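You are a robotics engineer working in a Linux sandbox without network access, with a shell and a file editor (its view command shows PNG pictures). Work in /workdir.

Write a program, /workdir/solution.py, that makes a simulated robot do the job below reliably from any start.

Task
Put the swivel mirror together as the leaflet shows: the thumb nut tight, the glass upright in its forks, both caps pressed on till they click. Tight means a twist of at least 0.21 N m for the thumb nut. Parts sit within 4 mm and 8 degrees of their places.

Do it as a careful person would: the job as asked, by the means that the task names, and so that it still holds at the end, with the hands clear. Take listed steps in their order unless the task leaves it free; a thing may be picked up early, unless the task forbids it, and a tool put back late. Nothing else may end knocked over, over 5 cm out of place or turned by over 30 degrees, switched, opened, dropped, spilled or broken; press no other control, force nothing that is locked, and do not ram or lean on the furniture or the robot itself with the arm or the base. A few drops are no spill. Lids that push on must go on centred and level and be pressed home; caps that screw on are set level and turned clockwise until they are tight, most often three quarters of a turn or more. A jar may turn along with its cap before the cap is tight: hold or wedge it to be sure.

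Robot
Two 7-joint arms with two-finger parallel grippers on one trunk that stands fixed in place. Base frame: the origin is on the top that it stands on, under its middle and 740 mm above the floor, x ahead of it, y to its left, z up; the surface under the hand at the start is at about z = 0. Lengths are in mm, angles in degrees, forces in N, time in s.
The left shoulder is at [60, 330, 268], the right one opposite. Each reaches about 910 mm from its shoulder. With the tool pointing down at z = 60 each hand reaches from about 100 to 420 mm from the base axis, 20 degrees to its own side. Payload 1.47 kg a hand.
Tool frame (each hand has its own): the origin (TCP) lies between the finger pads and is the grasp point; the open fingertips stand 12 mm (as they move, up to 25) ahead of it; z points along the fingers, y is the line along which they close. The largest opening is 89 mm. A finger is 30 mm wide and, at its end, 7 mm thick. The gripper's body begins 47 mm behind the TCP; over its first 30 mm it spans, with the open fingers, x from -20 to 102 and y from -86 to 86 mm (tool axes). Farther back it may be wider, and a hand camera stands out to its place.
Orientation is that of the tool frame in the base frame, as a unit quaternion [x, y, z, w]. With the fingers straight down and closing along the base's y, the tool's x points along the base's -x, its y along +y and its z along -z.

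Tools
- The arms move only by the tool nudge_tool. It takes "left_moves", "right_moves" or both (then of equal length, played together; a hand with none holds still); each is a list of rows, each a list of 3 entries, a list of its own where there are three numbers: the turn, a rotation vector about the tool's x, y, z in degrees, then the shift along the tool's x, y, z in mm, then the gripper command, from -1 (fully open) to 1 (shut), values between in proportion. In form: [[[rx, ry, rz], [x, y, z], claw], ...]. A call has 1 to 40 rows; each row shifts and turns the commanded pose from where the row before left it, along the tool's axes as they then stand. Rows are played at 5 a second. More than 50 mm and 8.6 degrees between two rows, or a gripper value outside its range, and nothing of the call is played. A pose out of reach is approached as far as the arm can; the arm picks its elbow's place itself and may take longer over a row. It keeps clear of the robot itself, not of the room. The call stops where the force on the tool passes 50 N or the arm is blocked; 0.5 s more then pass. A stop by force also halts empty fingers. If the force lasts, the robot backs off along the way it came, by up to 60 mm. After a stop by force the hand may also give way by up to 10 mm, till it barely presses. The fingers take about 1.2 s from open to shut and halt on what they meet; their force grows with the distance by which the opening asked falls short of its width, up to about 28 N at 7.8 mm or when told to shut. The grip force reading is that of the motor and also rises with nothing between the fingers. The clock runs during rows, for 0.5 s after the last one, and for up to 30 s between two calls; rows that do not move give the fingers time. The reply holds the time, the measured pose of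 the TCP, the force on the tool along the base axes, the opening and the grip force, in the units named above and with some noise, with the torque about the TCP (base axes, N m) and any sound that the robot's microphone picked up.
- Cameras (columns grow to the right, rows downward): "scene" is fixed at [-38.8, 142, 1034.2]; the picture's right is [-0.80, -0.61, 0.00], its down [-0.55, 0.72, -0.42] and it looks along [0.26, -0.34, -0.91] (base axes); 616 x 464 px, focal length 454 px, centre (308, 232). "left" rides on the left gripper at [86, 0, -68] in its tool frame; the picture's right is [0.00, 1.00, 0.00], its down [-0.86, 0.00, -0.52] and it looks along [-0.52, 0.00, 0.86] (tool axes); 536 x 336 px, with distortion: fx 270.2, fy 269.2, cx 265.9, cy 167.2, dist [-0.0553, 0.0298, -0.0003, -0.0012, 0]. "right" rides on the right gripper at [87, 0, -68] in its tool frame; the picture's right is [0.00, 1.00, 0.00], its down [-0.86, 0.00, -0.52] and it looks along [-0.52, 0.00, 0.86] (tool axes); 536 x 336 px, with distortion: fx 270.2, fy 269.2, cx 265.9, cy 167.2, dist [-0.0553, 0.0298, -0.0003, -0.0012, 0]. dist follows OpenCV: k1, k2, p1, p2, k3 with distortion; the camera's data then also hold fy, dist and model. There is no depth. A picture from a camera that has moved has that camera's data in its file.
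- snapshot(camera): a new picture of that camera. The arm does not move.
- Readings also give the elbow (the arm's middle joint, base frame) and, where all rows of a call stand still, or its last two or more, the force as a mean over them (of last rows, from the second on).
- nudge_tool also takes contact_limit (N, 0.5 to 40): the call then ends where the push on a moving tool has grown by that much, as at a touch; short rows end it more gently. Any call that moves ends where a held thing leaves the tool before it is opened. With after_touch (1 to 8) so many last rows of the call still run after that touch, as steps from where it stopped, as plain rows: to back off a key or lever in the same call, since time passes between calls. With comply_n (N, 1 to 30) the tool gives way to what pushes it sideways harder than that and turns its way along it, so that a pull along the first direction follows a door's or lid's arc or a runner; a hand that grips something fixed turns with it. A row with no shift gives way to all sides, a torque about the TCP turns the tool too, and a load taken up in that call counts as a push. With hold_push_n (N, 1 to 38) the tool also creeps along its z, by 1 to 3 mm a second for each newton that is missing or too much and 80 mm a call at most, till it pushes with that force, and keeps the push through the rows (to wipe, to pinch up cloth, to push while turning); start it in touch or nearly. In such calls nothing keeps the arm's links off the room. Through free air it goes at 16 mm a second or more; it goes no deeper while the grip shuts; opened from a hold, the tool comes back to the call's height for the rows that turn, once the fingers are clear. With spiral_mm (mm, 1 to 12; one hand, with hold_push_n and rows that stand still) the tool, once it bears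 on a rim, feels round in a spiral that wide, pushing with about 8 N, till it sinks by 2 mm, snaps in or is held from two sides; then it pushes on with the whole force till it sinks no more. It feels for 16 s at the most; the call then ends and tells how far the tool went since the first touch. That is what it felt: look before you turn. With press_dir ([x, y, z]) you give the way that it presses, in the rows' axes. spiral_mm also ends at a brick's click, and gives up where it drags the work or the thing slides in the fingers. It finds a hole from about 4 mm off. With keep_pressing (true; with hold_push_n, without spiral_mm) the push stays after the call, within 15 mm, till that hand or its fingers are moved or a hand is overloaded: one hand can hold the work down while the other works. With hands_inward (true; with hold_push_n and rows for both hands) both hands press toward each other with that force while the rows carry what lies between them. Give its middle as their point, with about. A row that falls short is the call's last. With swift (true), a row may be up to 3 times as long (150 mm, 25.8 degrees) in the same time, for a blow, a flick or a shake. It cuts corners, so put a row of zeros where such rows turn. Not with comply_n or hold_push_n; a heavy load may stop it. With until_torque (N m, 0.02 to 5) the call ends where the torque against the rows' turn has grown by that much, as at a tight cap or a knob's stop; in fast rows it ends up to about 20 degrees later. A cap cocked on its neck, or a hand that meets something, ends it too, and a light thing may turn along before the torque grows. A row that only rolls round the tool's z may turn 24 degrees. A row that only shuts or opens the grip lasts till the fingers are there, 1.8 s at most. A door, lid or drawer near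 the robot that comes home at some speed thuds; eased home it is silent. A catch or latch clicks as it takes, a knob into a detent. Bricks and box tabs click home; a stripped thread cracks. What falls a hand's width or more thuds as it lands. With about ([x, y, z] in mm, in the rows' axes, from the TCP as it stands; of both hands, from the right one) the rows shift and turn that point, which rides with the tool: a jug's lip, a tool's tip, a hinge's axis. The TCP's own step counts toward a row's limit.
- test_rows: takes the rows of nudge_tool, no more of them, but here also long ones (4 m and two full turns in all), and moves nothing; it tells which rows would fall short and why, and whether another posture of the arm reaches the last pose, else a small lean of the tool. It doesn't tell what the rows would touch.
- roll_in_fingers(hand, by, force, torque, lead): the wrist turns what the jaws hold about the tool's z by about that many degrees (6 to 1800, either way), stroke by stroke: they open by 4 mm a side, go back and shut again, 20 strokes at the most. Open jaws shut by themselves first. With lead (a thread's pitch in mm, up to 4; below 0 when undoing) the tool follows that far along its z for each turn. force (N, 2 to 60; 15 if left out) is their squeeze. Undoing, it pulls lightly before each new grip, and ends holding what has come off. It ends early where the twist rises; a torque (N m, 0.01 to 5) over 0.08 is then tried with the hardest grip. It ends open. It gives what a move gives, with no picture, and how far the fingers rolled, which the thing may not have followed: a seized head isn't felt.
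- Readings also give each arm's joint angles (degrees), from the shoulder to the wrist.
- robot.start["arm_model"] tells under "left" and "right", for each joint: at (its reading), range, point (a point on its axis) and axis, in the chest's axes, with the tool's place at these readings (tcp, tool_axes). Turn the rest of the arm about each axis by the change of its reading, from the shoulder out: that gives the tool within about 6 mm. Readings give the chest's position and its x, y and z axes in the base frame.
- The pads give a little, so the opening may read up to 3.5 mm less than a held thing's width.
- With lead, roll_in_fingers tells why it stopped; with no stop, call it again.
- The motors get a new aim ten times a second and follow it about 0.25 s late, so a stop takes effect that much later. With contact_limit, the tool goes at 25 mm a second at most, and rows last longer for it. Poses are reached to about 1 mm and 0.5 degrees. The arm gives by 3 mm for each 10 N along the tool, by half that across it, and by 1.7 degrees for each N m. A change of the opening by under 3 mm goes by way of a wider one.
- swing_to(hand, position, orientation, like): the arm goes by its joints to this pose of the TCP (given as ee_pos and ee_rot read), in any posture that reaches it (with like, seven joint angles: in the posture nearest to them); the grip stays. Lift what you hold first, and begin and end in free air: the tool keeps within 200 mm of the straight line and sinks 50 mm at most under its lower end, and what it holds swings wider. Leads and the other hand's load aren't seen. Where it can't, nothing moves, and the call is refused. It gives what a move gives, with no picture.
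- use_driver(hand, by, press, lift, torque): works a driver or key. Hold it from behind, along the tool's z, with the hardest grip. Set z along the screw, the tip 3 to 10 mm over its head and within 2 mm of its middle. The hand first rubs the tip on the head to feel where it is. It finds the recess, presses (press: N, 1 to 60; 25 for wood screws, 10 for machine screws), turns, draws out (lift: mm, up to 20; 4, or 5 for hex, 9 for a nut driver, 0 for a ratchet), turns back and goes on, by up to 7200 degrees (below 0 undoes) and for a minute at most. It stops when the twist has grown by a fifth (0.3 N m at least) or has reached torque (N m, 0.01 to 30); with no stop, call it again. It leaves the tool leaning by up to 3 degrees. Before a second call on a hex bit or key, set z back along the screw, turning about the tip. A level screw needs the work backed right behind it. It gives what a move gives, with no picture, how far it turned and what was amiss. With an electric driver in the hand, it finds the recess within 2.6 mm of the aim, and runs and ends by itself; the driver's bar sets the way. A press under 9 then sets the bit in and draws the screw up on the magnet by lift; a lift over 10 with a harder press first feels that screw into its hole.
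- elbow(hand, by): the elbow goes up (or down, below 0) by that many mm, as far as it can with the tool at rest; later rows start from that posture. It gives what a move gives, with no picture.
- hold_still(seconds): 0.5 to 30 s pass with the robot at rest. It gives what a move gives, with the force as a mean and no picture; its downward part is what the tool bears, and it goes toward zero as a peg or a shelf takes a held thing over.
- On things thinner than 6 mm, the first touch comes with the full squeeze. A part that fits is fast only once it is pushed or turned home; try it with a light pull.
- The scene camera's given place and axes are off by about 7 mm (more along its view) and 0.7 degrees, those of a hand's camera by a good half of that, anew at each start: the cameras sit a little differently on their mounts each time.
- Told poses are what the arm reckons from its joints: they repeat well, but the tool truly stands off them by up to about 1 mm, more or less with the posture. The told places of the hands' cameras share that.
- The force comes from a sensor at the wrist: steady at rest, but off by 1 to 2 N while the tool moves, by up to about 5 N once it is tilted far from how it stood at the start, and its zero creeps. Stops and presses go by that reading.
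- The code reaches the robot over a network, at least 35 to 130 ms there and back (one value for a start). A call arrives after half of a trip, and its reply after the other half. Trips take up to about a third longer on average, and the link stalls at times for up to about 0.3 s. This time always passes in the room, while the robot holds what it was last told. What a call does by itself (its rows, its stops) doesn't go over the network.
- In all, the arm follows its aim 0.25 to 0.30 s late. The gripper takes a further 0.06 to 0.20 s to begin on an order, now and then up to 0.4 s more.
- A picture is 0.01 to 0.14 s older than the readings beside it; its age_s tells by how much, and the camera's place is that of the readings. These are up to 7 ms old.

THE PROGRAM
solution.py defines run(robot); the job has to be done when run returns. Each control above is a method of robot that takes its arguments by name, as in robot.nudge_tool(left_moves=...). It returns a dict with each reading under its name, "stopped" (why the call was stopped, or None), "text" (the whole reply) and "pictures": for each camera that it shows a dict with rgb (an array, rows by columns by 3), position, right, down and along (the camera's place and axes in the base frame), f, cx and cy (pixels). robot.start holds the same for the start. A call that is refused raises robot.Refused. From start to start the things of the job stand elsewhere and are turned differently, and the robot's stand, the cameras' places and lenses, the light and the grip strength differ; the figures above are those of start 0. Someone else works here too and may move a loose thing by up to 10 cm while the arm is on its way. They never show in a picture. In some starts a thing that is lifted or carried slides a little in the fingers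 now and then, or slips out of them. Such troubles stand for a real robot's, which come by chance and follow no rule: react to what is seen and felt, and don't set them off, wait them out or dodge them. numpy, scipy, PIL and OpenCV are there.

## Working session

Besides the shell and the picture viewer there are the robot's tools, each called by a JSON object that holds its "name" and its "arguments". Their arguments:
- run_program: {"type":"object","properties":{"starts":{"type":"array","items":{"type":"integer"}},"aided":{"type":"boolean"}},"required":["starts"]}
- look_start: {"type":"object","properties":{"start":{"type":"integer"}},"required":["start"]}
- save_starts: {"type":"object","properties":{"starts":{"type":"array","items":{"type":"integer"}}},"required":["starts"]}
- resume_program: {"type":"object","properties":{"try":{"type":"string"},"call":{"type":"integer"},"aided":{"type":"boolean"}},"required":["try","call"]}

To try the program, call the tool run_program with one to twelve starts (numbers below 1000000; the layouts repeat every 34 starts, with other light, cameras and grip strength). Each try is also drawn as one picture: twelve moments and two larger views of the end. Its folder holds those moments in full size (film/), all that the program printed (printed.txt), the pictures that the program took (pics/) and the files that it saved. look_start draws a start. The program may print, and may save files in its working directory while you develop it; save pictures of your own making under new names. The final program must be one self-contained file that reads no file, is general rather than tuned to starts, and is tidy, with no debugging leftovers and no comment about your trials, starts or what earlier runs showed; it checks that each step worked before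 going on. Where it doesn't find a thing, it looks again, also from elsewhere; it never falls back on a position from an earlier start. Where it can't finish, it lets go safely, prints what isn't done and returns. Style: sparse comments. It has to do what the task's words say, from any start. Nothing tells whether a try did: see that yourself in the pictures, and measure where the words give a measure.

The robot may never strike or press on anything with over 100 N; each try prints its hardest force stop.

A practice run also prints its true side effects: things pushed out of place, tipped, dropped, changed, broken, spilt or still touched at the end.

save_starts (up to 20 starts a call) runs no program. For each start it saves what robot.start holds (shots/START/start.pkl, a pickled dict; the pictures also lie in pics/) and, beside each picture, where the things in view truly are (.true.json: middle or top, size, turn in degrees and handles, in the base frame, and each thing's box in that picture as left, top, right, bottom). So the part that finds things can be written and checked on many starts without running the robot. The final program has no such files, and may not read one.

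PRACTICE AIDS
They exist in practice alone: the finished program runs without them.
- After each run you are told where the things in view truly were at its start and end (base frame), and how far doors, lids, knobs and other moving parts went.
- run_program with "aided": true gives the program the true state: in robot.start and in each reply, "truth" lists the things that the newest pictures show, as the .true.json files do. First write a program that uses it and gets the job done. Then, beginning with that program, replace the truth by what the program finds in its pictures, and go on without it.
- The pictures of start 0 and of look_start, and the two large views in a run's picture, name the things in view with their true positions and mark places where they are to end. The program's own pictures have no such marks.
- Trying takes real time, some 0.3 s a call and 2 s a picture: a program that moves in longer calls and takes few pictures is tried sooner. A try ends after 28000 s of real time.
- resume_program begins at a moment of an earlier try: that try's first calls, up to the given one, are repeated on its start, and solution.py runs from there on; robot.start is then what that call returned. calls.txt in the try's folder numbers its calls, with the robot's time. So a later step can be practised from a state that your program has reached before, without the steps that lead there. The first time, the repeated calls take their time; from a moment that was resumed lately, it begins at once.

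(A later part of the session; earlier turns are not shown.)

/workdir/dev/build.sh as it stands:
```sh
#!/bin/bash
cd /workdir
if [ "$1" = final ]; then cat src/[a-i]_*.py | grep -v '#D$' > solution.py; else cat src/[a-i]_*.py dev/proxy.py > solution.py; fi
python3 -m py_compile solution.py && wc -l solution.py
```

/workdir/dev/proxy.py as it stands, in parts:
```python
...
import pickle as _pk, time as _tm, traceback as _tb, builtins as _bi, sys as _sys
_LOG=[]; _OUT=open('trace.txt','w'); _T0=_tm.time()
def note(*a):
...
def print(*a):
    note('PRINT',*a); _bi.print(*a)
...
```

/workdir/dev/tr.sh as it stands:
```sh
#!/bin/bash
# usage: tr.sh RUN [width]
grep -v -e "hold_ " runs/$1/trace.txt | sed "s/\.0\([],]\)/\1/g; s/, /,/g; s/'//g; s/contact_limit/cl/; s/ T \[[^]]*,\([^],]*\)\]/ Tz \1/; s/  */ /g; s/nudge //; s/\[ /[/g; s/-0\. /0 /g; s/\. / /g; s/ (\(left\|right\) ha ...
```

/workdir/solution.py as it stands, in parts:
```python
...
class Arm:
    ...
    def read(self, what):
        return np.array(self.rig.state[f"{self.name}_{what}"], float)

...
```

{"name": "run_program", "arguments": {"starts": [260,261,262,263,264,265,266,267,268,269,270,271]}}

```text
start 260: the program ran to its end; ended at 683 s after 421 calls; force stops 0; side effects: none; picture: runs/032_start260/film.png
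truly, at the start (base frame, mm): mirror foot middle [177.0, -183.0, 62.0], turned -155.0 degrees; trinket dish middle [288.0, 137.0, 9.0], turned -5.0 degrees; stem sleeve middle [321.0, 262.0, 30.0], turned 21.0 degrees; cross bar middle [329.0, 16.0, 8.0], turned -11.0 degrees; fork post middle [326.0, -276.0, 61.0], turned -53.0 degrees; fork post middle [364.0, -327.0, 61.0], turned -53.0 degrees; round mirror middle [336.0, -474.0, 64.0], turned -89.0 degrees; thumb nut middle [354.0, -188.0, 8.0], turned 168.0 degrees; post cap middle [190.0, -551.0, 11.0], turned -62.0 degrees; post cap middle [509.0, -416.0, 11.0], turned 67.0 degrees; leaflet middle [616.0, -93.0, 133.0], turned -75.0 degrees; mirror holder middle [336.0, -475.0, 15.0], turned -89.0 degrees; post holder middle [345.0, -302.0, 9.0], turned -53.0 degrees; clipboard middle [630.0, -680.0, 9.0], turned -96.0 degrees
truly, at the end (base frame, mm): mirror foot middle [175.0, -183.0, 62.0], turned -160.0 degrees; trinket dish middle [174.0, -183.0, 27.0], turned -115.0 degrees; stem sleeve middle [175.0, -183.0, 66.0], turned 125.0 degrees; cross bar middle [174.0, -183.0, 104.0], turned -26.0 degrees; fork post middle [241.0, -215.0, 154.0], turned -25.0 degrees; round mirror middle [174.0, -182.0, 194.0], turned -25.0 degrees; thumb nut middle [175.0, -183.0, 119.0], turned -48.0 degrees; post cap middle [241.0, -215.0, 214.0], turned -35.0 degrees; post cap middle [108.0, -151.0, 214.0], turned -134.0 degrees; post holder middle [344.0, -302.0, 9.0], turned -53.0 degrees
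The mirror is put together.

start 261: the program ran to its end; ended at 745 s after 441 calls; force stops 0; side effects: none; picture: runs/032_start261/film.png
truly, at the start (base frame, mm): mirror foot middle [407.0, -80.0, 62.0], turned -173.0 degrees; trinket dish middle [181.0, 16.0, 9.0], turned -86.0 degrees; stem sleeve middle [153.0, -81.0, 30.0], turned 98.0 degrees; cross bar middle [386.0, -234.0, 8.0], turned -176.0 degrees; fork post middle [216.0, -214.0, 61.0], turned -119.0 degrees; fork post middle [185.0, -270.0, 61.0], turned -119.0 degrees; round mirror middle [399.0, -389.0, 64.0], turned -95.0 degrees; thumb nut middle [400.0, 196.0, 8.0], turned 155.0 degrees; post cap middle [505.0, -311.0, 11.0], turned 129.0 degrees; post cap middle [341.0, -600.0, 11.0], turned -24.0 degrees; leaflet middle [669.0, -29.0, 133.0], turned -85.0 degrees; mirror holder middle [399.0, -389.0, 15.0], turned -95.0 degrees; post holder middle [200.0, -242.0, 9.0], turned -119.0 degrees
truly, at the end (base frame, mm): mirror foot middle [414.0, -82.0, 62.0], turned 176.0 degrees; trinket dish middle [414.0, -82.0, 27.0], turned 133.0 degrees; stem sleeve middle [414.0, -82.0, 66.0], turned 52.0 degrees; cross bar middle [414.0, -82.0, 104.0], turned -152.0 degrees; fork post middle [480.0, -47.0, 154.0], turned 30.0 degrees; fork post middle [349.0, -117.0, 154.0], turned -152.0 degrees; round mirror middle [414.0, -82.0, 194.0], turned 28.0 degrees; thumb nut middle [414.0, -82.0, 119.0], turned -92.0 degrees; post cap middle [479.0, -47.0, 214.0], turned 156.0 degrees; post cap middle [349.0, -117.0, 214.0], turned -133.0 degrees; leaflet middle [669.0, -29.0, 133.0], turned -85.0 degrees; post holder middle [200.0, -242.0, 9.0], turned -119.0 degrees
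The mirror is put together.

start 262: the program ran to its end; ended at 716 s after 382 calls; force stops 0; side effects: none; picture: runs/032_start262/film.png
truly, at the start (base frame, mm): mirror foot middle [395.0, -233.0, 62.0], turned 103.0 degrees; trinket dish middle [181.0, -261.0, 9.0], turned 79.0 degrees; cross bar middle [440.0, 98.0, 8.0], turned -73.0 degrees; fork post middle [274.0, -377.0, 61.0], turned -79.0 degrees; fork post middle [286.0, -440.0, 61.0], turned -79.0 degrees; round mirror middle [379.0, -442.0, 64.0], turned -104.0 degrees; post cap middle [329.0, -569.0, 11.0], turned -81.0 degrees; post cap middle [278.0, -285.0, 11.0], turned 66.0 degrees; leaflet middle [637.0, -172.0, 133.0], turned -89.0 degrees; mirror holder middle [379.0, -443.0, 15.0], turned -104.0 degrees; post holder middle [280.0, -409.0, 9.0], turned -79.0 degrees; clipboard middle [630.0, -680.0, 9.0], turned -96.0 degrees
truly, at the end (base frame, mm): mirror foot middle [389.0, -232.0, 62.0], turned 91.0 degrees; trinket dish middle [390.0, -231.0, 27.0], turned 62.0 degrees; stem sleeve middle [389.0, -231.0, 66.0], turned -121.0 degrees; cross bar middle [389.0, -231.0, 104.0], turned -52.0 degrees; fork post middle [344.0, -173.0, 154.0], turned -52.0 degrees; fork post middle [435.0, -289.0, 154.0], turned -52.0 degrees; round mirror middle [389.0, -231.0, 194.0], turned -52.0 degrees; thumb nut middle [389.0, -232.0, 119.0], turned 124.0 degrees; post cap middle [435.0, -289.0, 214.0], turned -94.0 degrees; post cap middle [344.0, -173.0, 214.0], turned -89.0 degrees; mirror holder middle [379.0, -443.0, 15.0], turned -104.0 degrees; leaflet middle [637.0, -172.0, 133.0], turned -89.0 degrees; post holder middle [279.0, -409.0, 9.0], turned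 -80.0 degrees; clipboard middle [630.0, -680.0, 9.0], turned -96.0 degrees
The mirror is put together.

start 263: the program ran to its end; ended at 805 s after 453 calls; force stops 0; side effects: none; picture: runs/032_start263/film.png
truly, at the start (base frame, mm): mirror foot middle [576.0, -27.0, 62.0], turned 145.0 degrees; trinket dish middle [353.0, -204.0, 9.0], turned -81.0 degrees; stem sleeve middle [421.0, -52.0, 30.0], turned -140.0 degrees; cross bar middle [291.0, 67.0, 8.0], turned -157.0 degrees; fork post middle [622.0, -168.0, 61.0], turned -16.0 degrees; fork post middle [683.0, -185.0, 61.0], turned -16.0 degrees; round mirror middle [772.0, 55.0, 64.0], turned -24.0 degrees; thumb nut middle [138.0, -7.0, 8.0], turned -32.0 degrees; post cap middle [653.0, 105.0, 11.0], turned 135.0 degrees; post cap middle [884.0, -51.0, 11.0], turned -77.0 degrees; post holder middle [653.0, -177.0, 9.0], turned -16.0 degrees; leaflet middle [487.0, 305.0, 133.0], turned -3.0 degrees; mirror holder middle [773.0, 55.0, 15.0], turned -24.0 degrees
truly, at the end (base frame, mm): mirror foot middle [577.0, -27.0, 62.0], turned 145.0 degrees; trinket dish middle [577.0, -28.0, 27.0], turned -46.0 degrees; cross bar middle [577.0, -27.0, 104.0], turned 160.0 degrees; fork post middle [508.0, -1.0, 154.0], turned -20.0 degrees; fork post middle [647.0, -53.0, 154.0], turned -20.0 degrees; round mirror middle [578.0, -27.0, 194.0], turned -20.0 degrees; thumb nut middle [577.0, -27.0, 119.0], turned 134.0 degrees; post cap middle [647.0, -53.0, 214.0], turned 139.0 degrees; post cap middle [508.0, -1.0, 214.0], turned 54.0 degrees; post holder middle [653.0, -177.0, 9.0], turned -16.0 degrees; mirror holder middle [772.0, 55.0, 15.0], turned -24.0 degrees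; leaflet middle [487.0, 305.0, 133.0], turned -3.0 degrees
The mirror is put together.

start 264: the program ran to its end; ended at 4655 s after 2502 calls; force stops 0; side effects: model post on the floor; picture: runs/032_start264/film.png
truly, at the start (base frame, mm): mirror foot middle [242.0, -211.0, 62.0], turned 25.0 degrees; trinket dish middle [285.0, -27.0, 9.0], turned -60.0 degrees; stem sleeve middle [420.0, -167.0, 30.0], turned -135.0 degrees; cross bar middle [131.0, 168.0, 8.0], turned -67.0 degrees; fork post middle [241.0, -348.0, 61.0], turned -77.0 degrees; fork post middle [256.0, -410.0, 61.0], turned -77.0 degrees; round mirror middle [394.0, -379.0, 64.0], turned -106.0 degrees; thumb nut middle [376.0, 130.0, 8.0], turned 92.0 degrees; post cap middle [346.0, -564.0, 11.0], turned 63.0 degrees; post cap middle [192.0, -513.0, 11.0], turned -6.0 degrees; leaflet middle [622.0, -120.0, 133.0], turned -79.0 degrees
truly, at the end (base frame, mm): mirror foot middle [234.0, -210.0, 62.0], turned 17.0 degrees; trinket dish middle [234.0, -210.0, 27.0], turned -70.0 degrees; stem sleeve middle [234.0, -211.0, 66.0], turned -162.0 degrees; cross bar middle [234.0, -211.0, 104.0], turned -48.0 degrees; fork post middle [-472.0, 47.0, -732.0], turned -97.0 degrees; fork post middle [283.0, -266.0, 154.0], turned 132.0 degrees; round mirror middle [222.0, -325.0, 25.0], turned -161.0 degrees; thumb nut middle [234.0, -210.0, 119.0], turned -172.0 degrees; post cap middle [283.0, -266.0, 215.0], turned 51.0 degrees; post cap middle [50.0, -150.0, 11.0], turned 147.0 degrees; mirror holder middle [393.0, -379.0, 15.0], turned -106.0 degrees
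the cap didn't click
the cap touched something above its place
the cap touched something above its place
the cap didn't click
the cap didn't click
the cap didn't click
the cap didn't click
the cap didn't click
the cap didn't click
the right arm took another posture
the cap didn't click
the cap didn't click
the cap didn't click
Not done: fit the cap; see that the glass is still upright

start 265: the program ran to its end; ended at 925 s after 491 calls; force stops 0; side effects: none; picture: runs/032_start265/film.png
truly, at the start (base frame, mm): mirror foot middle [322.0, 89.0, 62.0], turned 32.0 degrees; trinket dish middle [813.0, -20.0, 9.0], turned -5.0 degrees; stem sleeve middle [500.0, 60.0, 30.0], turned -142.0 degrees; cross bar middle [580.0, 126.0, 8.0], turned 4.0 degrees; fork post middle [171.0, 65.0, 61.0], turned -141.0 degrees; fork post middle [121.0, 25.0, 61.0], turned -141.0 degrees; round mirror middle [118.0, -84.0, 64.0], turned 168.0 degrees; thumb nut middle [706.0, 13.0, 8.0], turned -117.0 degrees; post cap middle [94.0, 152.0, 11.0], turned 76.0 degrees; post cap middle [312.0, -110.0, 11.0], turned -44.0 degrees; leaflet middle [414.0, -342.0, 133.0], turned 179.0 degrees; mirror holder middle [117.0, -84.0, 15.0], turned 168.0 degrees; post holder middle [146.0, 45.0, 9.0], turned -141.0 degrees
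truly, at the end (base frame, mm): mirror foot middle [321.0, 86.0, 62.0], turned 28.0 degrees; trinket dish middle [320.0, 86.0, 27.0], turned 151.0 degrees; stem sleeve middle [321.0, 87.0, 66.0], turned -144.0 degrees; cross bar middle [321.0, 86.0, 104.0], turned -43.0 degrees; fork post middle [267.0, 137.0, 154.0], turned -43.0 degrees; fork post middle [375.0, 35.0, 154.0], turned -43.0 degrees; round mirror middle [321.0, 86.0, 194.0], turned 136.0 degrees; thumb nut middle [321.0, 86.0, 119.0], turned 23.0 degrees; post cap middle [375.0, 35.0, 214.0], turned -103.0 degrees; post cap middle [267.0, 137.0, 214.0], turned 156.0 degrees; post holder middle [147.0, 44.0, 9.0], turned -143.0 degrees; leaflet middle [414.0, -342.0, 133.0], turned 179.0 degrees; mirror holder middle [117.0, -83.0, 15.0], turned 168.0 degrees
the right arm has no clear way
the post doesn't go in
the post doesn't go in
the post doesn't go in
The mirror is put together.

start 266: the program ran to its end; ended at 665 s after 398 calls; force stops 0; side effects: none; picture: runs/032_start266/film.png
truly, at the start (base frame, mm): mirror foot middle [406.0, -195.0, 62.0], turned -33.0 degrees; trinket dish middle [199.0, -368.0, 9.0], turned -171.0 degrees; cross bar middle [332.0, -26.0, 8.0], turned 138.0 degrees; fork post middle [310.0, -447.0, 61.0], turned -83.0 degrees; fork post middle [318.0, -510.0, 61.0], turned -83.0 degrees; round mirror middle [418.0, -387.0, 64.0], turned -98.0 degrees; thumb nut middle [472.0, 185.0, 8.0], turned -131.0 degrees; post cap middle [147.0, -489.0, 11.0], turned -90.0 degrees; post cap middle [165.0, -593.0, 11.0], turned -147.0 degrees; leaflet middle [683.0, -243.0, 133.0], turned -81.0 degrees; mirror holder middle [418.0,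 -387.0, 15.0], turned -98.0 degrees
truly, at the end (base frame, mm): mirror foot middle [406.0, -195.0, 62.0], turned -34.0 degrees; trinket dish middle [406.0, -196.0, 27.0], turned -122.0 degrees; stem sleeve middle [406.0, -196.0, 66.0], turned 35.0 degrees; cross bar middle [406.0, -196.0, 104.0], turned -161.0 degrees; fork post middle [476.0, -172.0, 154.0], turned 19.0 degrees; fork post middle [336.0, -220.0, 154.0], turned 19.0 degrees; round mirror middle [405.0, -196.0, 194.0], turned 19.0 degrees; thumb nut middle [406.0, -195.0, 119.0], turned -17.0 degrees; post cap middle [336.0, -220.0, 214.0], turned 163.0 degrees; post cap middle [476.0, -172.0, 214.0], turned -62.0 degrees; leaflet middle [683.0, -243.0, 133.0], turned -81.0 degrees; mirror holder middle [418.0, -387.0, 15.0], turned -98.0 degrees
The mirror is put together.

start 267: the program ran to its end; ended at 753 s after 448 calls; force stops 0; side effects: none; picture: runs/032_start267/film.png
truly, at the start (base frame, mm): mirror foot middle [385.0, -256.0, 62.0], turned 166.0 degrees; trinket dish middle [177.0, -267.0, 9.0], turned 94.0 degrees; stem sleeve middle [445.0, -142.0, 30.0], turned 22.0 degrees; cross bar middle [354.0, 63.0, 8.0], turned 151.0 degrees; fork post middle [237.0, -446.0, 61.0], turned -90.0 degrees; fork post middle [237.0, -510.0, 61.0], turned -90.0 degrees; round mirror middle [337.0, -522.0, 64.0], turned -110.0 degrees; post cap middle [405.0, -386.0, 11.0], turned 7.0 degrees; post cap middle [55.0, -473.0, 11.0], turned 98.0 degrees; leaflet middle [617.0, -247.0, 133.0], turned -82.0 degrees; post holder middle [237.0, -478.0, 9.0], turned -90.0 degrees
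truly, at the end (base frame, mm): mirror foot middle [385.0, -255.0, 62.0], turned 166.0 degrees; trinket dish middle [386.0, -255.0, 27.0], turned -43.0 degrees; stem sleeve middle [385.0, -256.0, 66.0], turned 6.0 degrees; cross bar middle [385.0, -255.0, 104.0], turned -160.0 degrees; fork post middle [315.0, -280.0, 154.0], turned -160.0 degrees; fork post middle [455.0, -230.0, 154.0], turned 20.0 degrees; round mirror middle [385.0, -255.0, 194.0], turned 20.0 degrees; thumb nut middle [385.0, -255.0, 119.0], turned 61.0 degrees; post cap middle [455.0, -230.0, 214.0], turned 34.0 degrees; post cap middle [315.0, -280.0, 214.0], turned 136.0 degrees; leaflet middle [617.0, -247.0, 133.0], turned -82.0 degrees; mirror holder middle [336.0, -523.0, 15.0], turned -111.0 degrees; post holder middle [237.0, -477.0, 9.0], turned -90.0 degrees
The mirror is put together.

start 268: the program ran to its end; ended at 903 s after 460 calls; force stops 0; side effects: none; picture: runs/032_start268/film.png
truly, at the start (base frame, mm): mirror foot middle [511.0, -26.0, 62.0], turned -32.0 degrees; trinket dish middle [174.0, -215.0, 9.0], turned 63.0 degrees; stem sleeve middle [304.0, 10.0, 30.0], turned 67.0 degrees; cross bar middle [333.0, 94.0, 8.0], turned 177.0 degrees; fork post middle [659.0, -140.0, 61.0], turned 17.0 degrees; fork post middle [720.0, -121.0, 61.0], turned 17.0 degrees; round mirror middle [717.0, 31.0, 64.0], turned 10.0 degrees; thumb nut middle [304.0, -83.0, 8.0], turned 66.0 degrees; post cap middle [524.0, 93.0, 11.0], turned 100.0 degrees; post cap middle [847.0, -87.0, 11.0], turned -18.0 degrees; leaflet middle [653.0, 293.0, 133.0], turned 16.0 degrees; mirror holder middle [717.0, 31.0, 15.0], turned 10.0 degrees
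truly, at the end (base frame, mm): mirror foot middle [510.0, -26.0, 62.0], turned -36.0 degrees; trinket dish middle [511.0, -27.0, 27.0], turned -66.0 degrees; stem sleeve middle [511.0, -27.0, 66.0], turned 33.0 degrees; cross bar middle [511.0, -26.0, 104.0], turned 156.0 degrees; fork post middle [443.0, 4.0, 154.0], turned -23.0 degrees; fork post middle [579.0, -56.0, 154.0], turned -24.0 degrees; round mirror middle [512.0, -27.0, 194.0], turned -23.0 degrees; thumb nut middle [510.0, -26.0, 119.0], turned -134.0 degrees; post cap middle [443.0, 4.0, 214.0], turned -73.0 degrees; post cap middle [579.0, -56.0, 214.0], turned -62.0 degrees; mirror holder middle [716.0, 31.0, 15.0], turned 10.0 degrees; post holder middle [689.0, -130.0, 9.0], turned 17.0 degrees; leaflet middle [653.0, 293.0, 133.0], turned 16.0 degrees
the cross bar slipped out of the left hand
the cap slipped out of the right hand
The mirror is put together.

start 269: the program ran to its end; ended at 745 s after 403 calls; force stops 0; side effects: none; picture: runs/032_start269/film.png
truly, at the start (base frame, mm): mirror foot middle [442.0, -199.0, 62.0], turned 121.0 degrees; trinket dish middle [116.0, -138.0, 9.0], turned -72.0 degrees; stem sleeve middle [287.0, -232.0, 30.0], turned 83.0 degrees; cross bar middle [378.0, 125.0, 8.0], turned -82.0 degrees; fork post middle [210.0, -365.0, 61.0], turned -88.0 degrees; fork post middle [212.0, -429.0, 61.0], turned -88.0 degrees; round mirror middle [355.0, -452.0, 64.0], turned -116.0 degrees; thumb nut middle [272.0, 195.0, 8.0], turned 12.0 degrees; post cap middle [226.0, -253.0, 11.0], turned -34.0 degrees; post cap middle [285.0, -581.0, 11.0], turned 162.0 degrees; leaflet middle [672.0, -174.0, 133.0], turned -89.0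 degrees
truly, at the end (base frame, mm): mirror foot middle [443.0, -198.0, 62.0], turned 120.0 degrees; trinket dish middle [443.0, -198.0, 27.0], turned 67.0 degrees; stem sleeve middle [443.0, -198.0, 66.0], turned 94.0 degrees; cross bar middle [443.0, -198.0, 104.0], turned -162.0 degrees; fork post middle [513.0, -175.0, 154.0], turned 18.0 degrees; fork post middle [373.0, -221.0, 154.0], turned -162.0 degrees; round mirror middle [444.0, -198.0, 194.0], turned -162.0 degrees; thumb nut middle [443.0, -198.0, 119.0], turned -100.0 degrees; post cap middle [373.0, -221.0, 214.0], turned 26.0 degrees; post cap middle [513.0, -175.0, 214.0], turned -122.0 degrees; leaflet middle [672.0, -174.0, 133.0], turned -89.0 degrees; mirror holder middle [355.0, -453.0, 15.0], turned -115.0 degrees
the thumb nut slipped out of the right hand
the cap is not where it was
The mirror is put together.

start 270: the program ran to its end; ended at 671 s after 375 calls; force stops 0; side effects: none; picture: runs/032_start270/film.png
truly, at the start (base frame, mm): mirror foot middle [416.0, -200.0, 62.0], turned 172.0 degrees; trinket dish middle [375.0, 107.0, 9.0], turned 0.0 degrees; stem sleeve middle [260.0, -6.0, 30.0], turned 112.0 degrees; cross bar middle [365.0, 254.0, 8.0], turned 178.0 degrees; fork post middle [212.0, -324.0, 61.0], turned -69.0 degrees; round mirror middle [356.0, -380.0, 64.0], turned -99.0 degrees; thumb nut middle [187.0, 112.0, 8.0], turned -139.0 degrees; post cap middle [305.0, -517.0, 11.0], turned 179.0 degrees; post cap middle [255.0, -562.0, 11.0], turned -73.0 degrees; leaflet middle [663.0, -119.0, 133.0], turned -83.0 degrees; mirror holder middle [356.0, -381.0, 15.0], turned -99.0 degrees; post holder middle [201.0, -294.0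, 9.0], turned -69.0 degrees; clipboard middle [630.0, -630.0, 9.0], turned -96.0 degrees
truly, at the end (base frame, mm): mirror foot middle [415.0, -208.0, 62.0], turned 169.0 degrees; trinket dish middle [416.0, -209.0, 27.0], turned -12.0 degrees; stem sleeve middle [415.0, -209.0, 66.0], turned 106.0 degrees; cross bar middle [415.0, -209.0, 104.0], turned -143.0 degrees; fork post middle [474.0, -164.0, 154.0], turned 37.0 degrees; fork post middle [356.0, -253.0, 154.0], turned 37.0 degrees; round mirror middle [415.0, -209.0, 194.0], turned 37.0 degrees; thumb nut middle [415.0, -208.0, 119.0], turned -38.0 degrees; post cap middle [356.0, -254.0, 214.0], turned 68.0 degrees; post cap middle [474.0, -164.0, 214.0], turned 22.0 degrees; leaflet middle [663.0, -119.0, 133.0], turned -83.0 degrees; mirror holder middle [355.0, -381.0, 15.0], turned -99.0 degrees; post holder middle [200.0, -294.0, 9.0], turned -69.0 degrees
The mirror is put together.

start 271: the program ran to its end; ended at 917 s after 540 calls; force stops 0; side effects: none; picture: runs/032_start271/film.png
truly, at the start (base frame, mm): mirror foot middle [392.0, -241.0, 62.0], turned 80.0 degrees; trinket dish middle [186.0, -159.0, 9.0], turned -91.0 degrees; stem sleeve middle [484.0, 132.0, 30.0], turned -154.0 degrees; cross bar middle [379.0, -64.0, 8.0], turned -39.0 degrees; fork post middle [188.0, -267.0, 61.0], turned -54.0 degrees; fork post middle [225.0, -319.0, 61.0], turned -54.0 degrees; round mirror middle [401.0, -444.0, 64.0], turned -125.0 degrees; thumb nut middle [117.0, 101.0, 8.0], turned 17.0 degrees; post cap middle [199.0, -580.0, 11.0], turned 88.0 degrees; post cap middle [426.0, -600.0, 11.0], turned 74.0 degrees; leaflet middle [665.0, -232.0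, 133.0], turned -89.0 degrees; post holder middle [207.0, -293.0, 9.0], turned -54.0 degrees; mirror holder middle [401.0, -444.0, 15.0], turned -125.0 degrees
truly, at the end (base frame, mm): mirror foot middle [395.0, -237.0, 62.0], turned 74.0 degrees; trinket dish middle [394.0, -237.0, 27.0], turned -74.0 degrees; stem sleeve middle [395.0, -237.0, 66.0], turned 167.0 degrees; cross bar middle [395.0, -236.0, 104.0], turned 14.0 degrees; fork post middle [467.0, -219.0, 154.0], turned 14.0 degrees; fork post middle [323.0, -254.0, 154.0], turned 14.0 degrees; round mirror middle [395.0, -236.0, 194.0], turned -166.0 degrees; thumb nut middle [395.0, -237.0, 119.0], turned 87.0 degrees; post cap middle [467.0, -219.0, 214.0], turned 166.0 degrees; post cap middle [323.0, -254.0, 214.0], turned -63.0 degrees; leaflet middle [665.0, -232.0, 133.0], turned -89.0 degrees; post holder middle [206.0, -293.0, 9.0], turned -54.0 degrees; mirror holder middle [400.0, -444.0, 15.0], turned -124.0 degrees
the post doesn't go in
the glass doesn't stay upright
The mirror is put together.
```

View /workdir/runs/032_start264/film.png

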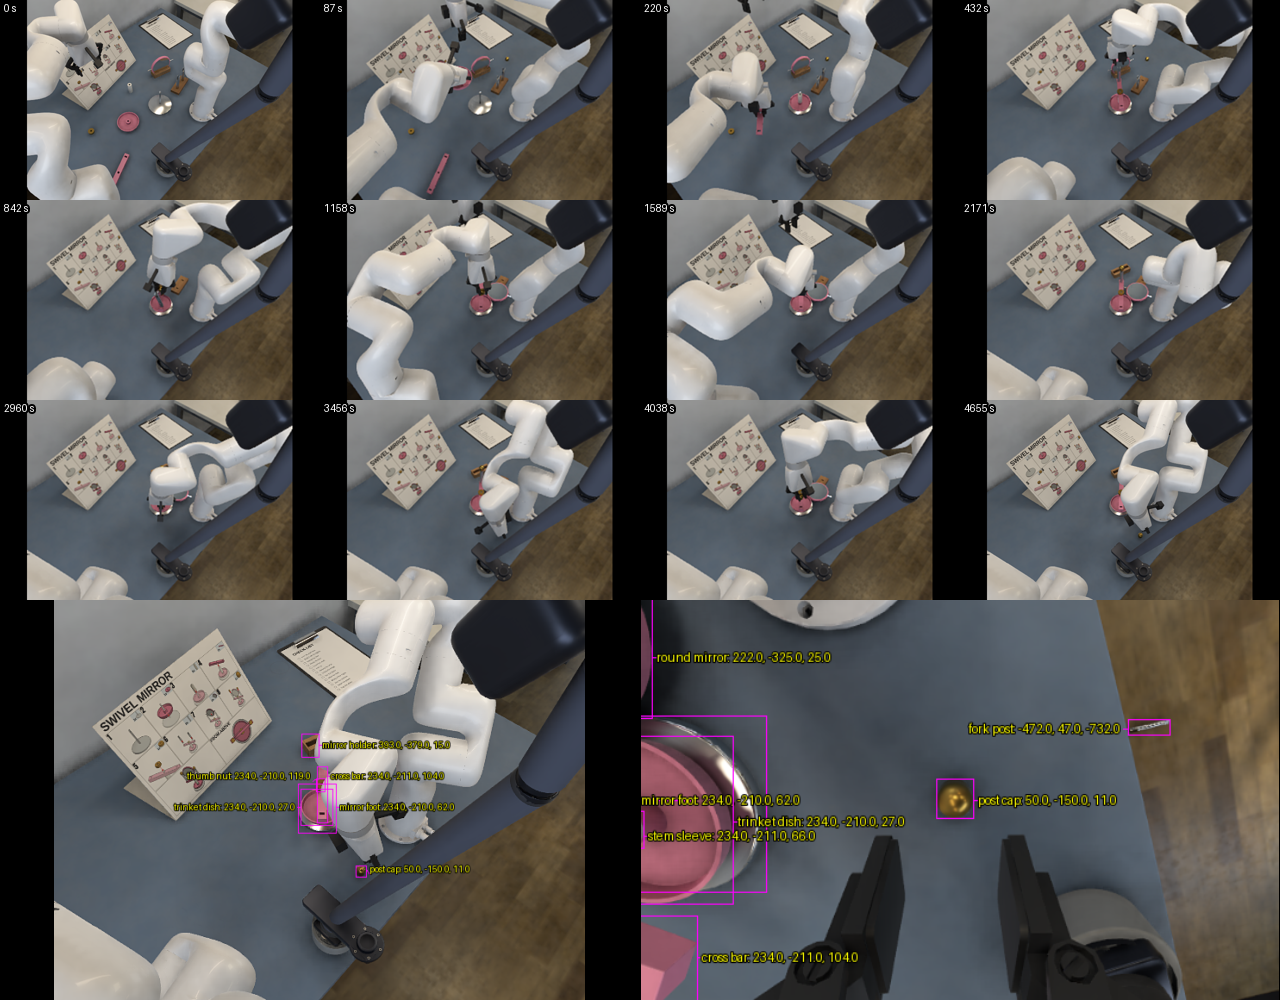

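```bash
cd /workdir; ls runs/032_start264; ls runs/032_start264/pics | head -100 | tr '\n' ' '; ls runs/032_start264/film; sed -n 1,12p runs/032_start264/calls.txt | cut -c1-250
```

```text
calls.txt
film
film.png
pics
printed.txt
solution.py
000_left.json 000_left.png 000_right.json 000_right.png 000_scene.json 000_scene.png 006_left.json 006_left.png 011_right.json 011_right.png 014_left.json 014_left.png 018_right.json 018_right.png 021_left.json 021_left.png 025_right.json 025_right.png 029_left.json 029_left.png 032_right.json 032_right.png 040_left.json 040_left.png 043_left.json 043_left.png 048_left.json 048_left.png 058_left.json 058_left.png 064_left.json 064_left.png 087_left.json 087_left.png 096_left.json 096_left.png 1007_left.json 1007_left.png 100_left.json 100_left.png 1011_left.json 1011_left.png 104_left.json 104_left.png 110_left.json 110_left.png 1207_left.json 1207_left.png 1220_left.json 1220_left.png 1227_right.json 1227_right.png 1230_right.json 1230_right.png 1236_right.json 1236_right.png 1239_right.json 1239_right.png 123_left.json 123_left.png 1243_right.json 1243_right.png 1250_right.json 1250_right.png 1261_right.json 1261_right.png 1264_right.json 1264_right.png 1267_right.json 1267_right.png 1271_right.json 1271_right.png 1274_right.json 1274_right.png 1278_right.json 1278_right.png 1283_right.json 1283_right.png 1294_right.json 1294_right.png 1297_right.json 1297_right.png 129_left.json 129_left.png 1300_right.json 1300_right.png 1305_right.json 1305_right.png 1308_right.json 1308_right.png 1312_right.json 1312_right.png 1317_right.json 1317_right.png 1328_right.json 1328_right.png 132_left.json 132_left.png 1331_right.json 1331_right.png 00_0s.png
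01_87s.png
02_220s.png
03_432s.png
04_842s.png
05_1158s.png
06_1589s.png
07_2171s.png
08_2960s.png
09_3456s.png
10_4038s.png
11_4655s.png
1 1.0 s nudge_tool
2 1.8 s nudge_tool
3 4.1 s swing_to
4 5.2 s hold_still
5 5.2 s snapshot
6 8.3 s swing_to
7 11.4 s swing_to
8 12.4 s hold_still
9 12.5 s snapshot
10 15.1 s swing_to
11 16.2 s hold_still
12 16.2 s snapshot
```

```bash
cd /workdir && ls runs/032_start264/pics | grep png | sed 's/_.*//' | sort -n | awk '$1>330 && $1<900' | tr '\n' ' '; echo; awk '$1>=355 && $1<=640' runs/032_start264/calls.txt | awk '{printf "%s:%s:%s ", $1,$2,substr($4,1,2); if (NF>4) {for(i=5;i<=NF;i++) printf "%s ",$i}}'; echo; cat runs/032_start264/printed.txt | head -30
```

```text
340 345 351 354 358 363 366 377 382 385 389 395 399 539 542 551 554 563 577 580 585 592 595 599 605 609 806 809 
355:648.0:ho 356:648.0:sn 357:651.9:sw 358:653.5:nu 359:654.3:nu 360:655.1:nu 361:655.9:nu 362:659.0:nu 363:660.2:nu 364:661.7:nu 365:663.3:nu 366:664.9:nu 367:666.4:nu 368:668.0:nu 369:669.3:nu 370:670.0:nu 371:670.8:nu 372:671.6:nu 373:674.7:nu 374:676.0:nu 375:677.5:nu 376:679.1:nu 377:680.7:nu 378:682.2:nu 379:683.8:nu 380:685.1:nu 381:685.9:nu 382:686.7:nu 383:687.4:nu 384:690.6:nu 385:691.8:nu 386:693.4:nu 387:694.9:nu 388:696.5:nu 389:698.1:nu 390:699.6:nu 391:701.1:nu 392:701.9:nu 393:702.7:nu 394:703.5:nu 395:706.4:nu 396:707.7:nu 397:709.2:nu 398:710.8:nu 399:712.4:nu 400:714.0:nu 401:715.5:nu 402:717.0:nu 403:717.8:nu 404:718.6:nu 405:719.4:nu 406:722.9:nu 407:724.4:nu 408:726.0:nu 409:727.6:nu 410:729.1:nu 411:730.7:nu 412:732.0:nu 413:732.8:nu 414:733.5:nu 415:734.3:nu 416:737.5:nu 417:738.9:nu 418:740.4:nu 419:742.0:nu 420:743.6:nu 421:745.1:nu 422:746.7:nu 423:748.0:nu 424:748.8:nu 425:749.5:nu 426:750.3:nu 427:751.3:nu 428:752.1:nu 429:753.1:nu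 430:753.9:nu 431:754.6:nu 432:755.4:nu 433:756.5:nu 434:757.3:nu 435:758.3:nu 436:759.1:nu 437:759.8:nu 438:760.6:nu 439:761.6:nu 440:762.4:nu 441:763.4:nu 442:764.1:nu 443:764.9:nu 444:765.7:nu 445:766.8:nu 446:767.5:nu 447:768.5:nu 448:769.2:nu 449:770.0:nu 450:770.8:nu 451:771.9:nu 452:772.7:nu 453:773.7:nu 454:774.4:nu 455:775.2:nu 456:776.0:nu 457:777.1:nu 458:777.9:nu 459:778.9:nu 460:779.6:nu 461:780.4:nu 462:781.2:nu 463:782.3:nu 464:783.1:nu 465:784.1:nu 466:784.9:nu 467:785.7:nu 468:786.5:nu 469:787.8:nu 470:788.5:nu 471:789.5:nu 472:790.3:nu 473:791.0:nu 474:791.8:nu 475:792.9:nu 476:793.7:nu 477:794.7:nu 478:795.5:nu 479:796.2:nu 480:797.0:nu 481:798.0:nu 482:798.8:nu 483:799.8:nu 484:800.5:nu 485:801.3:nu 486:802.1:nu 487:803.1:nu 488:803.9:nu 489:805.1:nu 490:810.1:sw 491:811.2:ho 492:811.2:sn 493:813.8:sw 494:814.9:ho 495:814.9:sn 496:833.4:sw 497:834.9:nu 498:835.7:nu 499:836.8:nu 500:837.8:nu 501:841.8:sw 502:842.9:ho 503:842.9:sn 504:845.1:sw 505:846.1:ho 506:846.1:sn 507:863.3:sw 508:864.9:nu 509:865.6:nu 510:866.8:nu 511:867.9:nu 512:870.7:sw 513:872.0:sw 514:873.0:ho 515:873.1:sn 516:874.9:nu 517:878.5:nu 518:879.3:nu 519:880.4:nu 520:882.0:nu 521:882.8:nu 522:884.0:nu 523:886.6:sw 524:888.2:sw 525:890.6:sw 526:893.0:sw 527:894.1:ho 528:894.1:sn 529:901.8:sw 530:902.9:ho 531:902.9:sn 532:914.5:sw 533:916.2:sw 534:918.2:sw 535:919.3:ho 536:919.3:sn 537:935.4:nu 538:937.2:sw 539:939.2:sw 540:940.9:sw 541:942.0:ho 542:942.0:sn 543:944.1:nu 544:945.1:ho 545:945.2:sn 546:946.9:nu 547:948.4:nu 548:949.4:ho 549:949.5:sn 550:951.3:nu 551:953.2:sw 552:954.7:sw 553:956.5:sw 554:957.6:ho 555:957.6:sn 556:959.7:sw 557:961.7:sw 558:962.8:ho 559:962.8:sn 560:979.1:sw 561:980.6:nu 562:981.4:nu 563:982.2:nu 564:983.0:nu 565:986.1:nu 566:987.5:nu 567:989.1:nu 568:990.6:nu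 569:992.2:nu 570:993.8:nu 571:999.6:nu 572:1000.5:nu 573:1001.3:nu 574:1002.1:nu 575:1002.8:nu 576:1006.0:nu 577:1007.6:nu 578:1009.1:nu 579:1010.7:nu 580:1012.3:nu 581:1013.9:nu 582:1019.6:nu 583:1020.6:nu 584:1021.4:nu 585:1022.1:nu 586:1022.9:nu 587:1026.1:nu 588:1027.7:nu 589:1029.2:nu 590:1030.8:nu 591:1032.4:nu 592:1033.9:nu 593:1039.7:nu 594:1040.7:nu 595:1041.4:nu 596:1042.2:nu 597:1043.0:nu 598:1046.2:nu 599:1047.5:nu 600:1049.1:nu 601:1050.7:nu 602:1052.2:nu 603:1053.8:nu 604:1059.6:nu 605:1060.5:nu 606:1061.3:nu 607:1062.1:nu 608:1062.9:nu 609:1066.0:nu 610:1067.6:nu 611:1069.2:nu 612:1070.7:nu 613:1072.3:nu 614:1073.9:nu 615:1079.7:nu 616:1080.6:nu 617:1081.4:nu 618:1082.2:nu 619:1082.9:nu 620:1086.1:nu 621:1087.7:nu 622:1089.2:nu 623:1090.8:nu 624:1092.4:nu 625:1093.9:nu 626:1099.7:nu 627:1100.7:nu 628:1101.4:nu 629:1102.2:nu 630:1103.0:nu 631:1106.2:nu 632:1107.7:nu 633:1109.3:nu 634:1110.8:nu 635:1112.4:nu 636:1114.0:nu 637:1119.8:nu 638:1120.7:nu 639:1121.5:nu 640:1122.3:nu 
the cap didn't click
the cap touched something above its place
the cap touched something above its place
the cap didn't click
the cap didn't click
the cap didn't click
the cap didn't click
the cap didn't click
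the cap didn't click
the right arm took another posture
the cap didn't click
the cap didn't click
the cap didn't click
Not done: fit the cap; see that the glass is still upright
```

```bash
cd /workdir && cat > dev/pm.py <<'E'
import sys,glob,cv2,numpy as np
run=sys.argv[1]; cols=int(sys.argv[2]); ims=[]
for n in sys.argv[3:]:
    f=glob.glob(f'runs/{run}/pics/{int(n):03d}_*.png')[0]; im=cv2.imread(f); im=cv2.resize(im,(536,336))
    cv2.putText(im,f.split('/')[-1],(5,18),0,0.6,(0,255,255),2); ims.append(im)
while len(ims)%cols: ims.append(ims[0]*0)
cv2.imwrite('view/m.png',np.vstack([np.hstack(ims[i:i+cols]) for i in range(0,len(ims),cols)]))
E
python3 dev/pm.py 032_start264 3 366 377 389 395 399 539 542 551 554 563 577 580; cat runs/032_start264/pics/395_*.json
```

```text
{"position": [141.4, -106.7, 361.3], "right": [0.7474, 0.6644, -0.0008], "down": [0.6393, -0.7188, 0.2732], "along": [0.1809, -0.2048, -0.9619], "f": 270.2, "cx": 265.9, "cy": 167.2, "fy": 269.2, "dist": [-0.0553, 0.0298, -0.0003, -0.0012, 0], "model": "radial", "age_s": 0.039}
```

View /workdir/view/m.png

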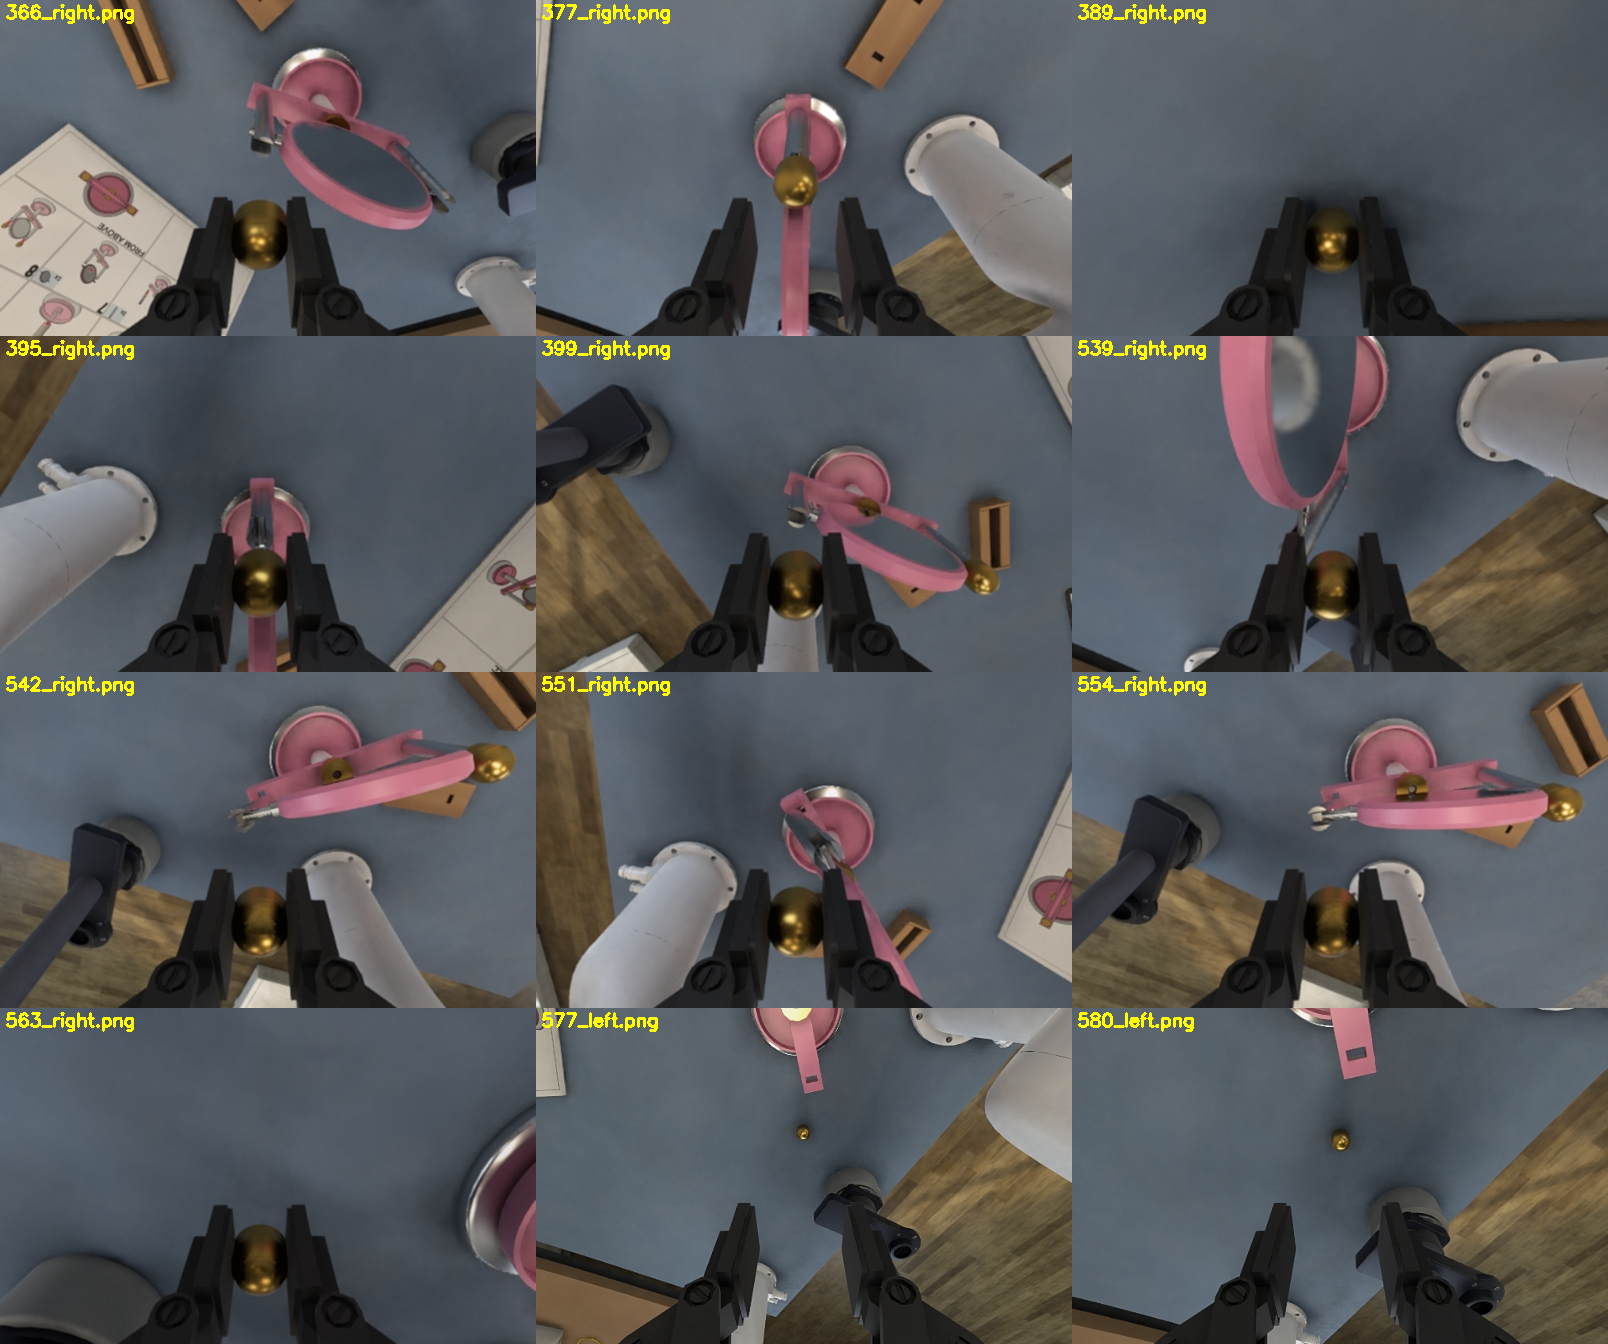

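```bash
cd /workdir && cp solution.py dev/final_032.py && python3 - <<'E'
p='/workdir/dev/proxy.py'
s=open(p).read()
s=s.replace("            s._n+=1\n","            s._n+=1\n            if s._n>_LIMIT: raise RuntimeError('call limit')\n",1).replace("_LOG=[];","_LIMIT=430; _LOG=[];",1)
open(p,'w').write(s)
E
dev/build.sh
```

```text
2194 solution.py
```

{"name": "run_program", "arguments": {"starts": [264], "aided": true}}

```text
start 264: the program ran to its end; ended at 688 s after 430 calls; force stops 0; side effects: model glass is still touched; picture: runs/033_start264/film.png
truly, at the start (base frame, mm): mirror foot middle [242.0, -211.0, 62.0], turned 25.0 degrees; trinket dish middle [285.0, -27.0, 9.0], turned -60.0 degrees; stem sleeve middle [420.0, -167.0, 30.0], turned -135.0 degrees; cross bar middle [131.0, 168.0, 8.0], turned -67.0 degrees; fork post middle [241.0, -348.0, 61.0], turned -77.0 degrees; fork post middle [256.0, -410.0, 61.0], turned -77.0 degrees; round mirror middle [394.0, -379.0, 64.0], turned -106.0 degrees; thumb nut middle [376.0, 130.0, 8.0], turned 92.0 degrees; post cap middle [346.0, -564.0, 11.0], turned 63.0 degrees; post cap middle [192.0, -513.0, 11.0], turned -6.0 degrees; leaflet middle [622.0, -120.0, 133.0], turned -79.0 degrees
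truly, at the end (base frame, mm): mirror foot middle [240.0, -222.0, 62.0], turned -13.0 degrees; trinket dish middle [240.0, -221.0, 27.0], turned -137.0 degrees; stem sleeve middle [240.0, -221.0, 66.0], turned 161.0 degrees; cross bar middle [240.0, -221.0, 104.0], turned -79.0 degrees; fork post middle [254.0, -294.0, 154.0], turned 102.0 degrees; fork post middle [226.0, -149.0, 154.0], turned -79.0 degrees; round mirror middle [240.0, -220.0, 194.0], turned -79.0 degrees; thumb nut middle [240.0, -222.0, 119.0], turned 157.0 degrees; post cap middle [254.0, -294.0, 214.0], turned 27.0 degrees; post cap middle [226.0, -149.0, 214.0], turned -95.0 degrees; post holder middle [248.0, -379.0, 9.0], turned -77.0 degrees; mirror holder middle [393.0, -379.0, 15.0], turned -106.0 degrees; leaflet middle [622.0, -120.0, 133.0], turned -79.0 degrees
the dish slipped out of the left hand
CRASH ^^^^^^^^^^^^^^^^^^^^^^^^^^^^^^^^
  File "solution.py", line 443, in line
    return self.play(rows, **options)
           ~~~~~~~~~^^^^^^^^^^^^^^^^^
  File "solution.py", line 429, in play
    reply = self.rig.call("nudge_tool", **{f"{self.name}_moves": moves}, **options)
  File "solution.py", line 639, in call
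    self.state = getattr(self.robot, control)(**arguments)
                 ~~~~~~~~~~~~~~~~~~~~~~~~~~~~^^^^^^^^^^^^^
  File "solution.py", line 2166, in f
    if s._n>_LIMIT: raise RuntimeError('call limit')
                    ^^^^^^^^^^^^^^^^^^^^^^^^^^^^^^^^
RuntimeError: call limit
```

```bash
cd /workdir; uptime; tail -1 runs/033_start264/trace.txt; dev/tr.sh 033_start264 200 | grep -n "press_on\|peck\|goal\|slide cap\|lowered" | tail -32
```

```text
 07:44:37 up 18:32,  0 users,  load average: 0.00, 0.02, 0.00
real 1201.71
221:#183 291/481 l peck/rise/line [241.2,-209.7,156.2] F [-0.3,-0.3,-0.1] Tz -0.02 op 29.30 
222:#184 292/483 l peck/ease/line {cl: 6} [239.9,-210,164.5] F [0.1,0.2,-0.6] Tz -0.03 op 29.30 
223:#185 293/484 l peck/ease/line {cl: 6} [240.7,-210.7,160.1] F [-0.1,0,-0.2] Tz -0.02 op 29.30 
224:#186 294/486 l peck/ease/line {cl: 6} [240.2,-210.5,155.4] F [0,-0.4,-0.3] Tz -0.02 op 29.30 
225:#187 294/487 l peck/ease/line {cl: 6} [240.5,-210.6,152.7] F [-0.1,0,-0.3] Tz -0.02 op 29.30 
227: lowered [0.24 -1.38 -1.06]
328: goal [221.38 -142.92 97.23]
334: lowered [-0.19 -0.18 12.55]
364: goal [253.77 -287.82 96.82]
370: lowered [-0.57 1.35 12.43]
397: goal [240.08 -221.58 133.88]
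404: lowered [0.13 0.87 -0.39]
437: slide cap q 0.83 0.87 [0.73 0 -0.93] 0.30
443: goal [254.54 -293.52 201.74]
444:#369 606/1068 r peck/ease/line {cl: 6} [254.3,-292.5,251.6] F [-0.2,0,0] Tz -0.01 op 22.80 
445:#370 607/1070 r peck/ease/line {cl: 6} [254.2,-292.1,246.6] F [-0.3,-0.2,-0.1] Tz -0.01 op 22.80 
446:#371 608/1071 r peck/ease/line {cl: 6} [254.2,-292.2,242.9] F [-0.2,-0.1,-0.2] Tz 0 op 22.80 
447:#372 609/1073 r peck/ease/line {cl: 6} [254.9,-293,239.4] F [-0.3,0,0.2] Tz -0.01 op 22.80 
449: lowered [0.65 -0.34 1.67]
472: slide cap q 0.93 0.95 [0.6 0 -0.76] 0.18
478: goal [226.4 -148.58 202.42]
479:#400 648/1145 r peck/ease/line {cl: 6} [226.3,-148.9,254.4] F [0.2,-0.9,-0.3] Tz -0.02 op 22.80 
480:#401 648/1147 r peck/ease/line {cl: 6} [226.4,-149.1,250.1] F [-0.1,-0.7,0.1] Tz -0.02 op 22.80 
481:#402 649/1148 r peck/ease/line {cl: 6} [226.5,-148.8,246.7] F [0.4,-1,0.1] Tz -0.01 op 22.80 
482:#403 650/1150 r peck/ease/line {cl: 6} [227.2,-149.8,243.5] F [-0.4,-0.5,0] Tz -0.03 op 22.80 
484: lowered [1 0.05 10.11]
485:#405 652/1157 r peck/rise/line [227.1,-149.3,245.6] F [-0.4,-1,-0.5] Tz -0.04 op 22.80 
486:#406 654/1158 r peck/ease/line {cl: 6} [225.6,-149.1,255] F [-0.3,-0.4,-0.3] Tz -0.03 op 22.80 
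487:#407 654/1160 r peck/ease/line {cl: 6} [225.5,-147.5,250.5] F [-0.1,-0.6,0.3] Tz -0.03 op 22.80 
488:#408 655/1162 r peck/ease/line {cl: 6} [226.2,-148.6,245.8] F [0,-0.5,0] Tz -0.01 op 22.80 
489:#409 656/1163 r peck/ease/line {cl: 6} [226,-148.5,242.7] F [0,-0.6,-0.1] Tz -0.02 op 22.80 
491: lowered [-0.37 0.98 1.31]
```

```bash
cd /workdir && cat > solution.py <<'E'
import numpy as np
from scipy.spatial.transform import Rotation
def run(robot):
    def show(tag,o):
        print(tag,o['time'],o['right_ee_pos'],o['right_ee_rot'],'F',o['right_force'],'T',o['right_wrist_torque'],o['right_opening'],o['stopped'],[l for l in o['text'].split('\n') if not l.startswith(('left_','right_','chest','time'))])
    def truth(cams=('right',)):
        for c in cams:
            for t in robot.snapshot(camera=c)['truth']:
                if any(k in t['name'] for k in ('cap','post','round','bar','foot')) and 'holder' not in t['name']:
                    print('   ',{k:v for k,v in t.items() if k not in('box','handles')})
    o=robot.start; show('start',o)
    truth(('right','scene'))
    R=Rotation.from_quat(o['right_ee_rot']).as_matrix(); down=(-R[2]).tolist()
    show('hold',robot.hold_still(seconds=0.5))
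    for f in (15,20,25):
        show(f'push{f}',robot.nudge_tool(right_moves=[[[0,0,0],[0,0,0],1]]*5,hold_push_n=f,press_dir=down))
    truth()
    for _ in range(3):
        show('rise',robot.nudge_tool(right_moves=[[[0,0,0],(R[2]*3).tolist(),1]]*2))
        truth()
E
```

```text
(no output)
```

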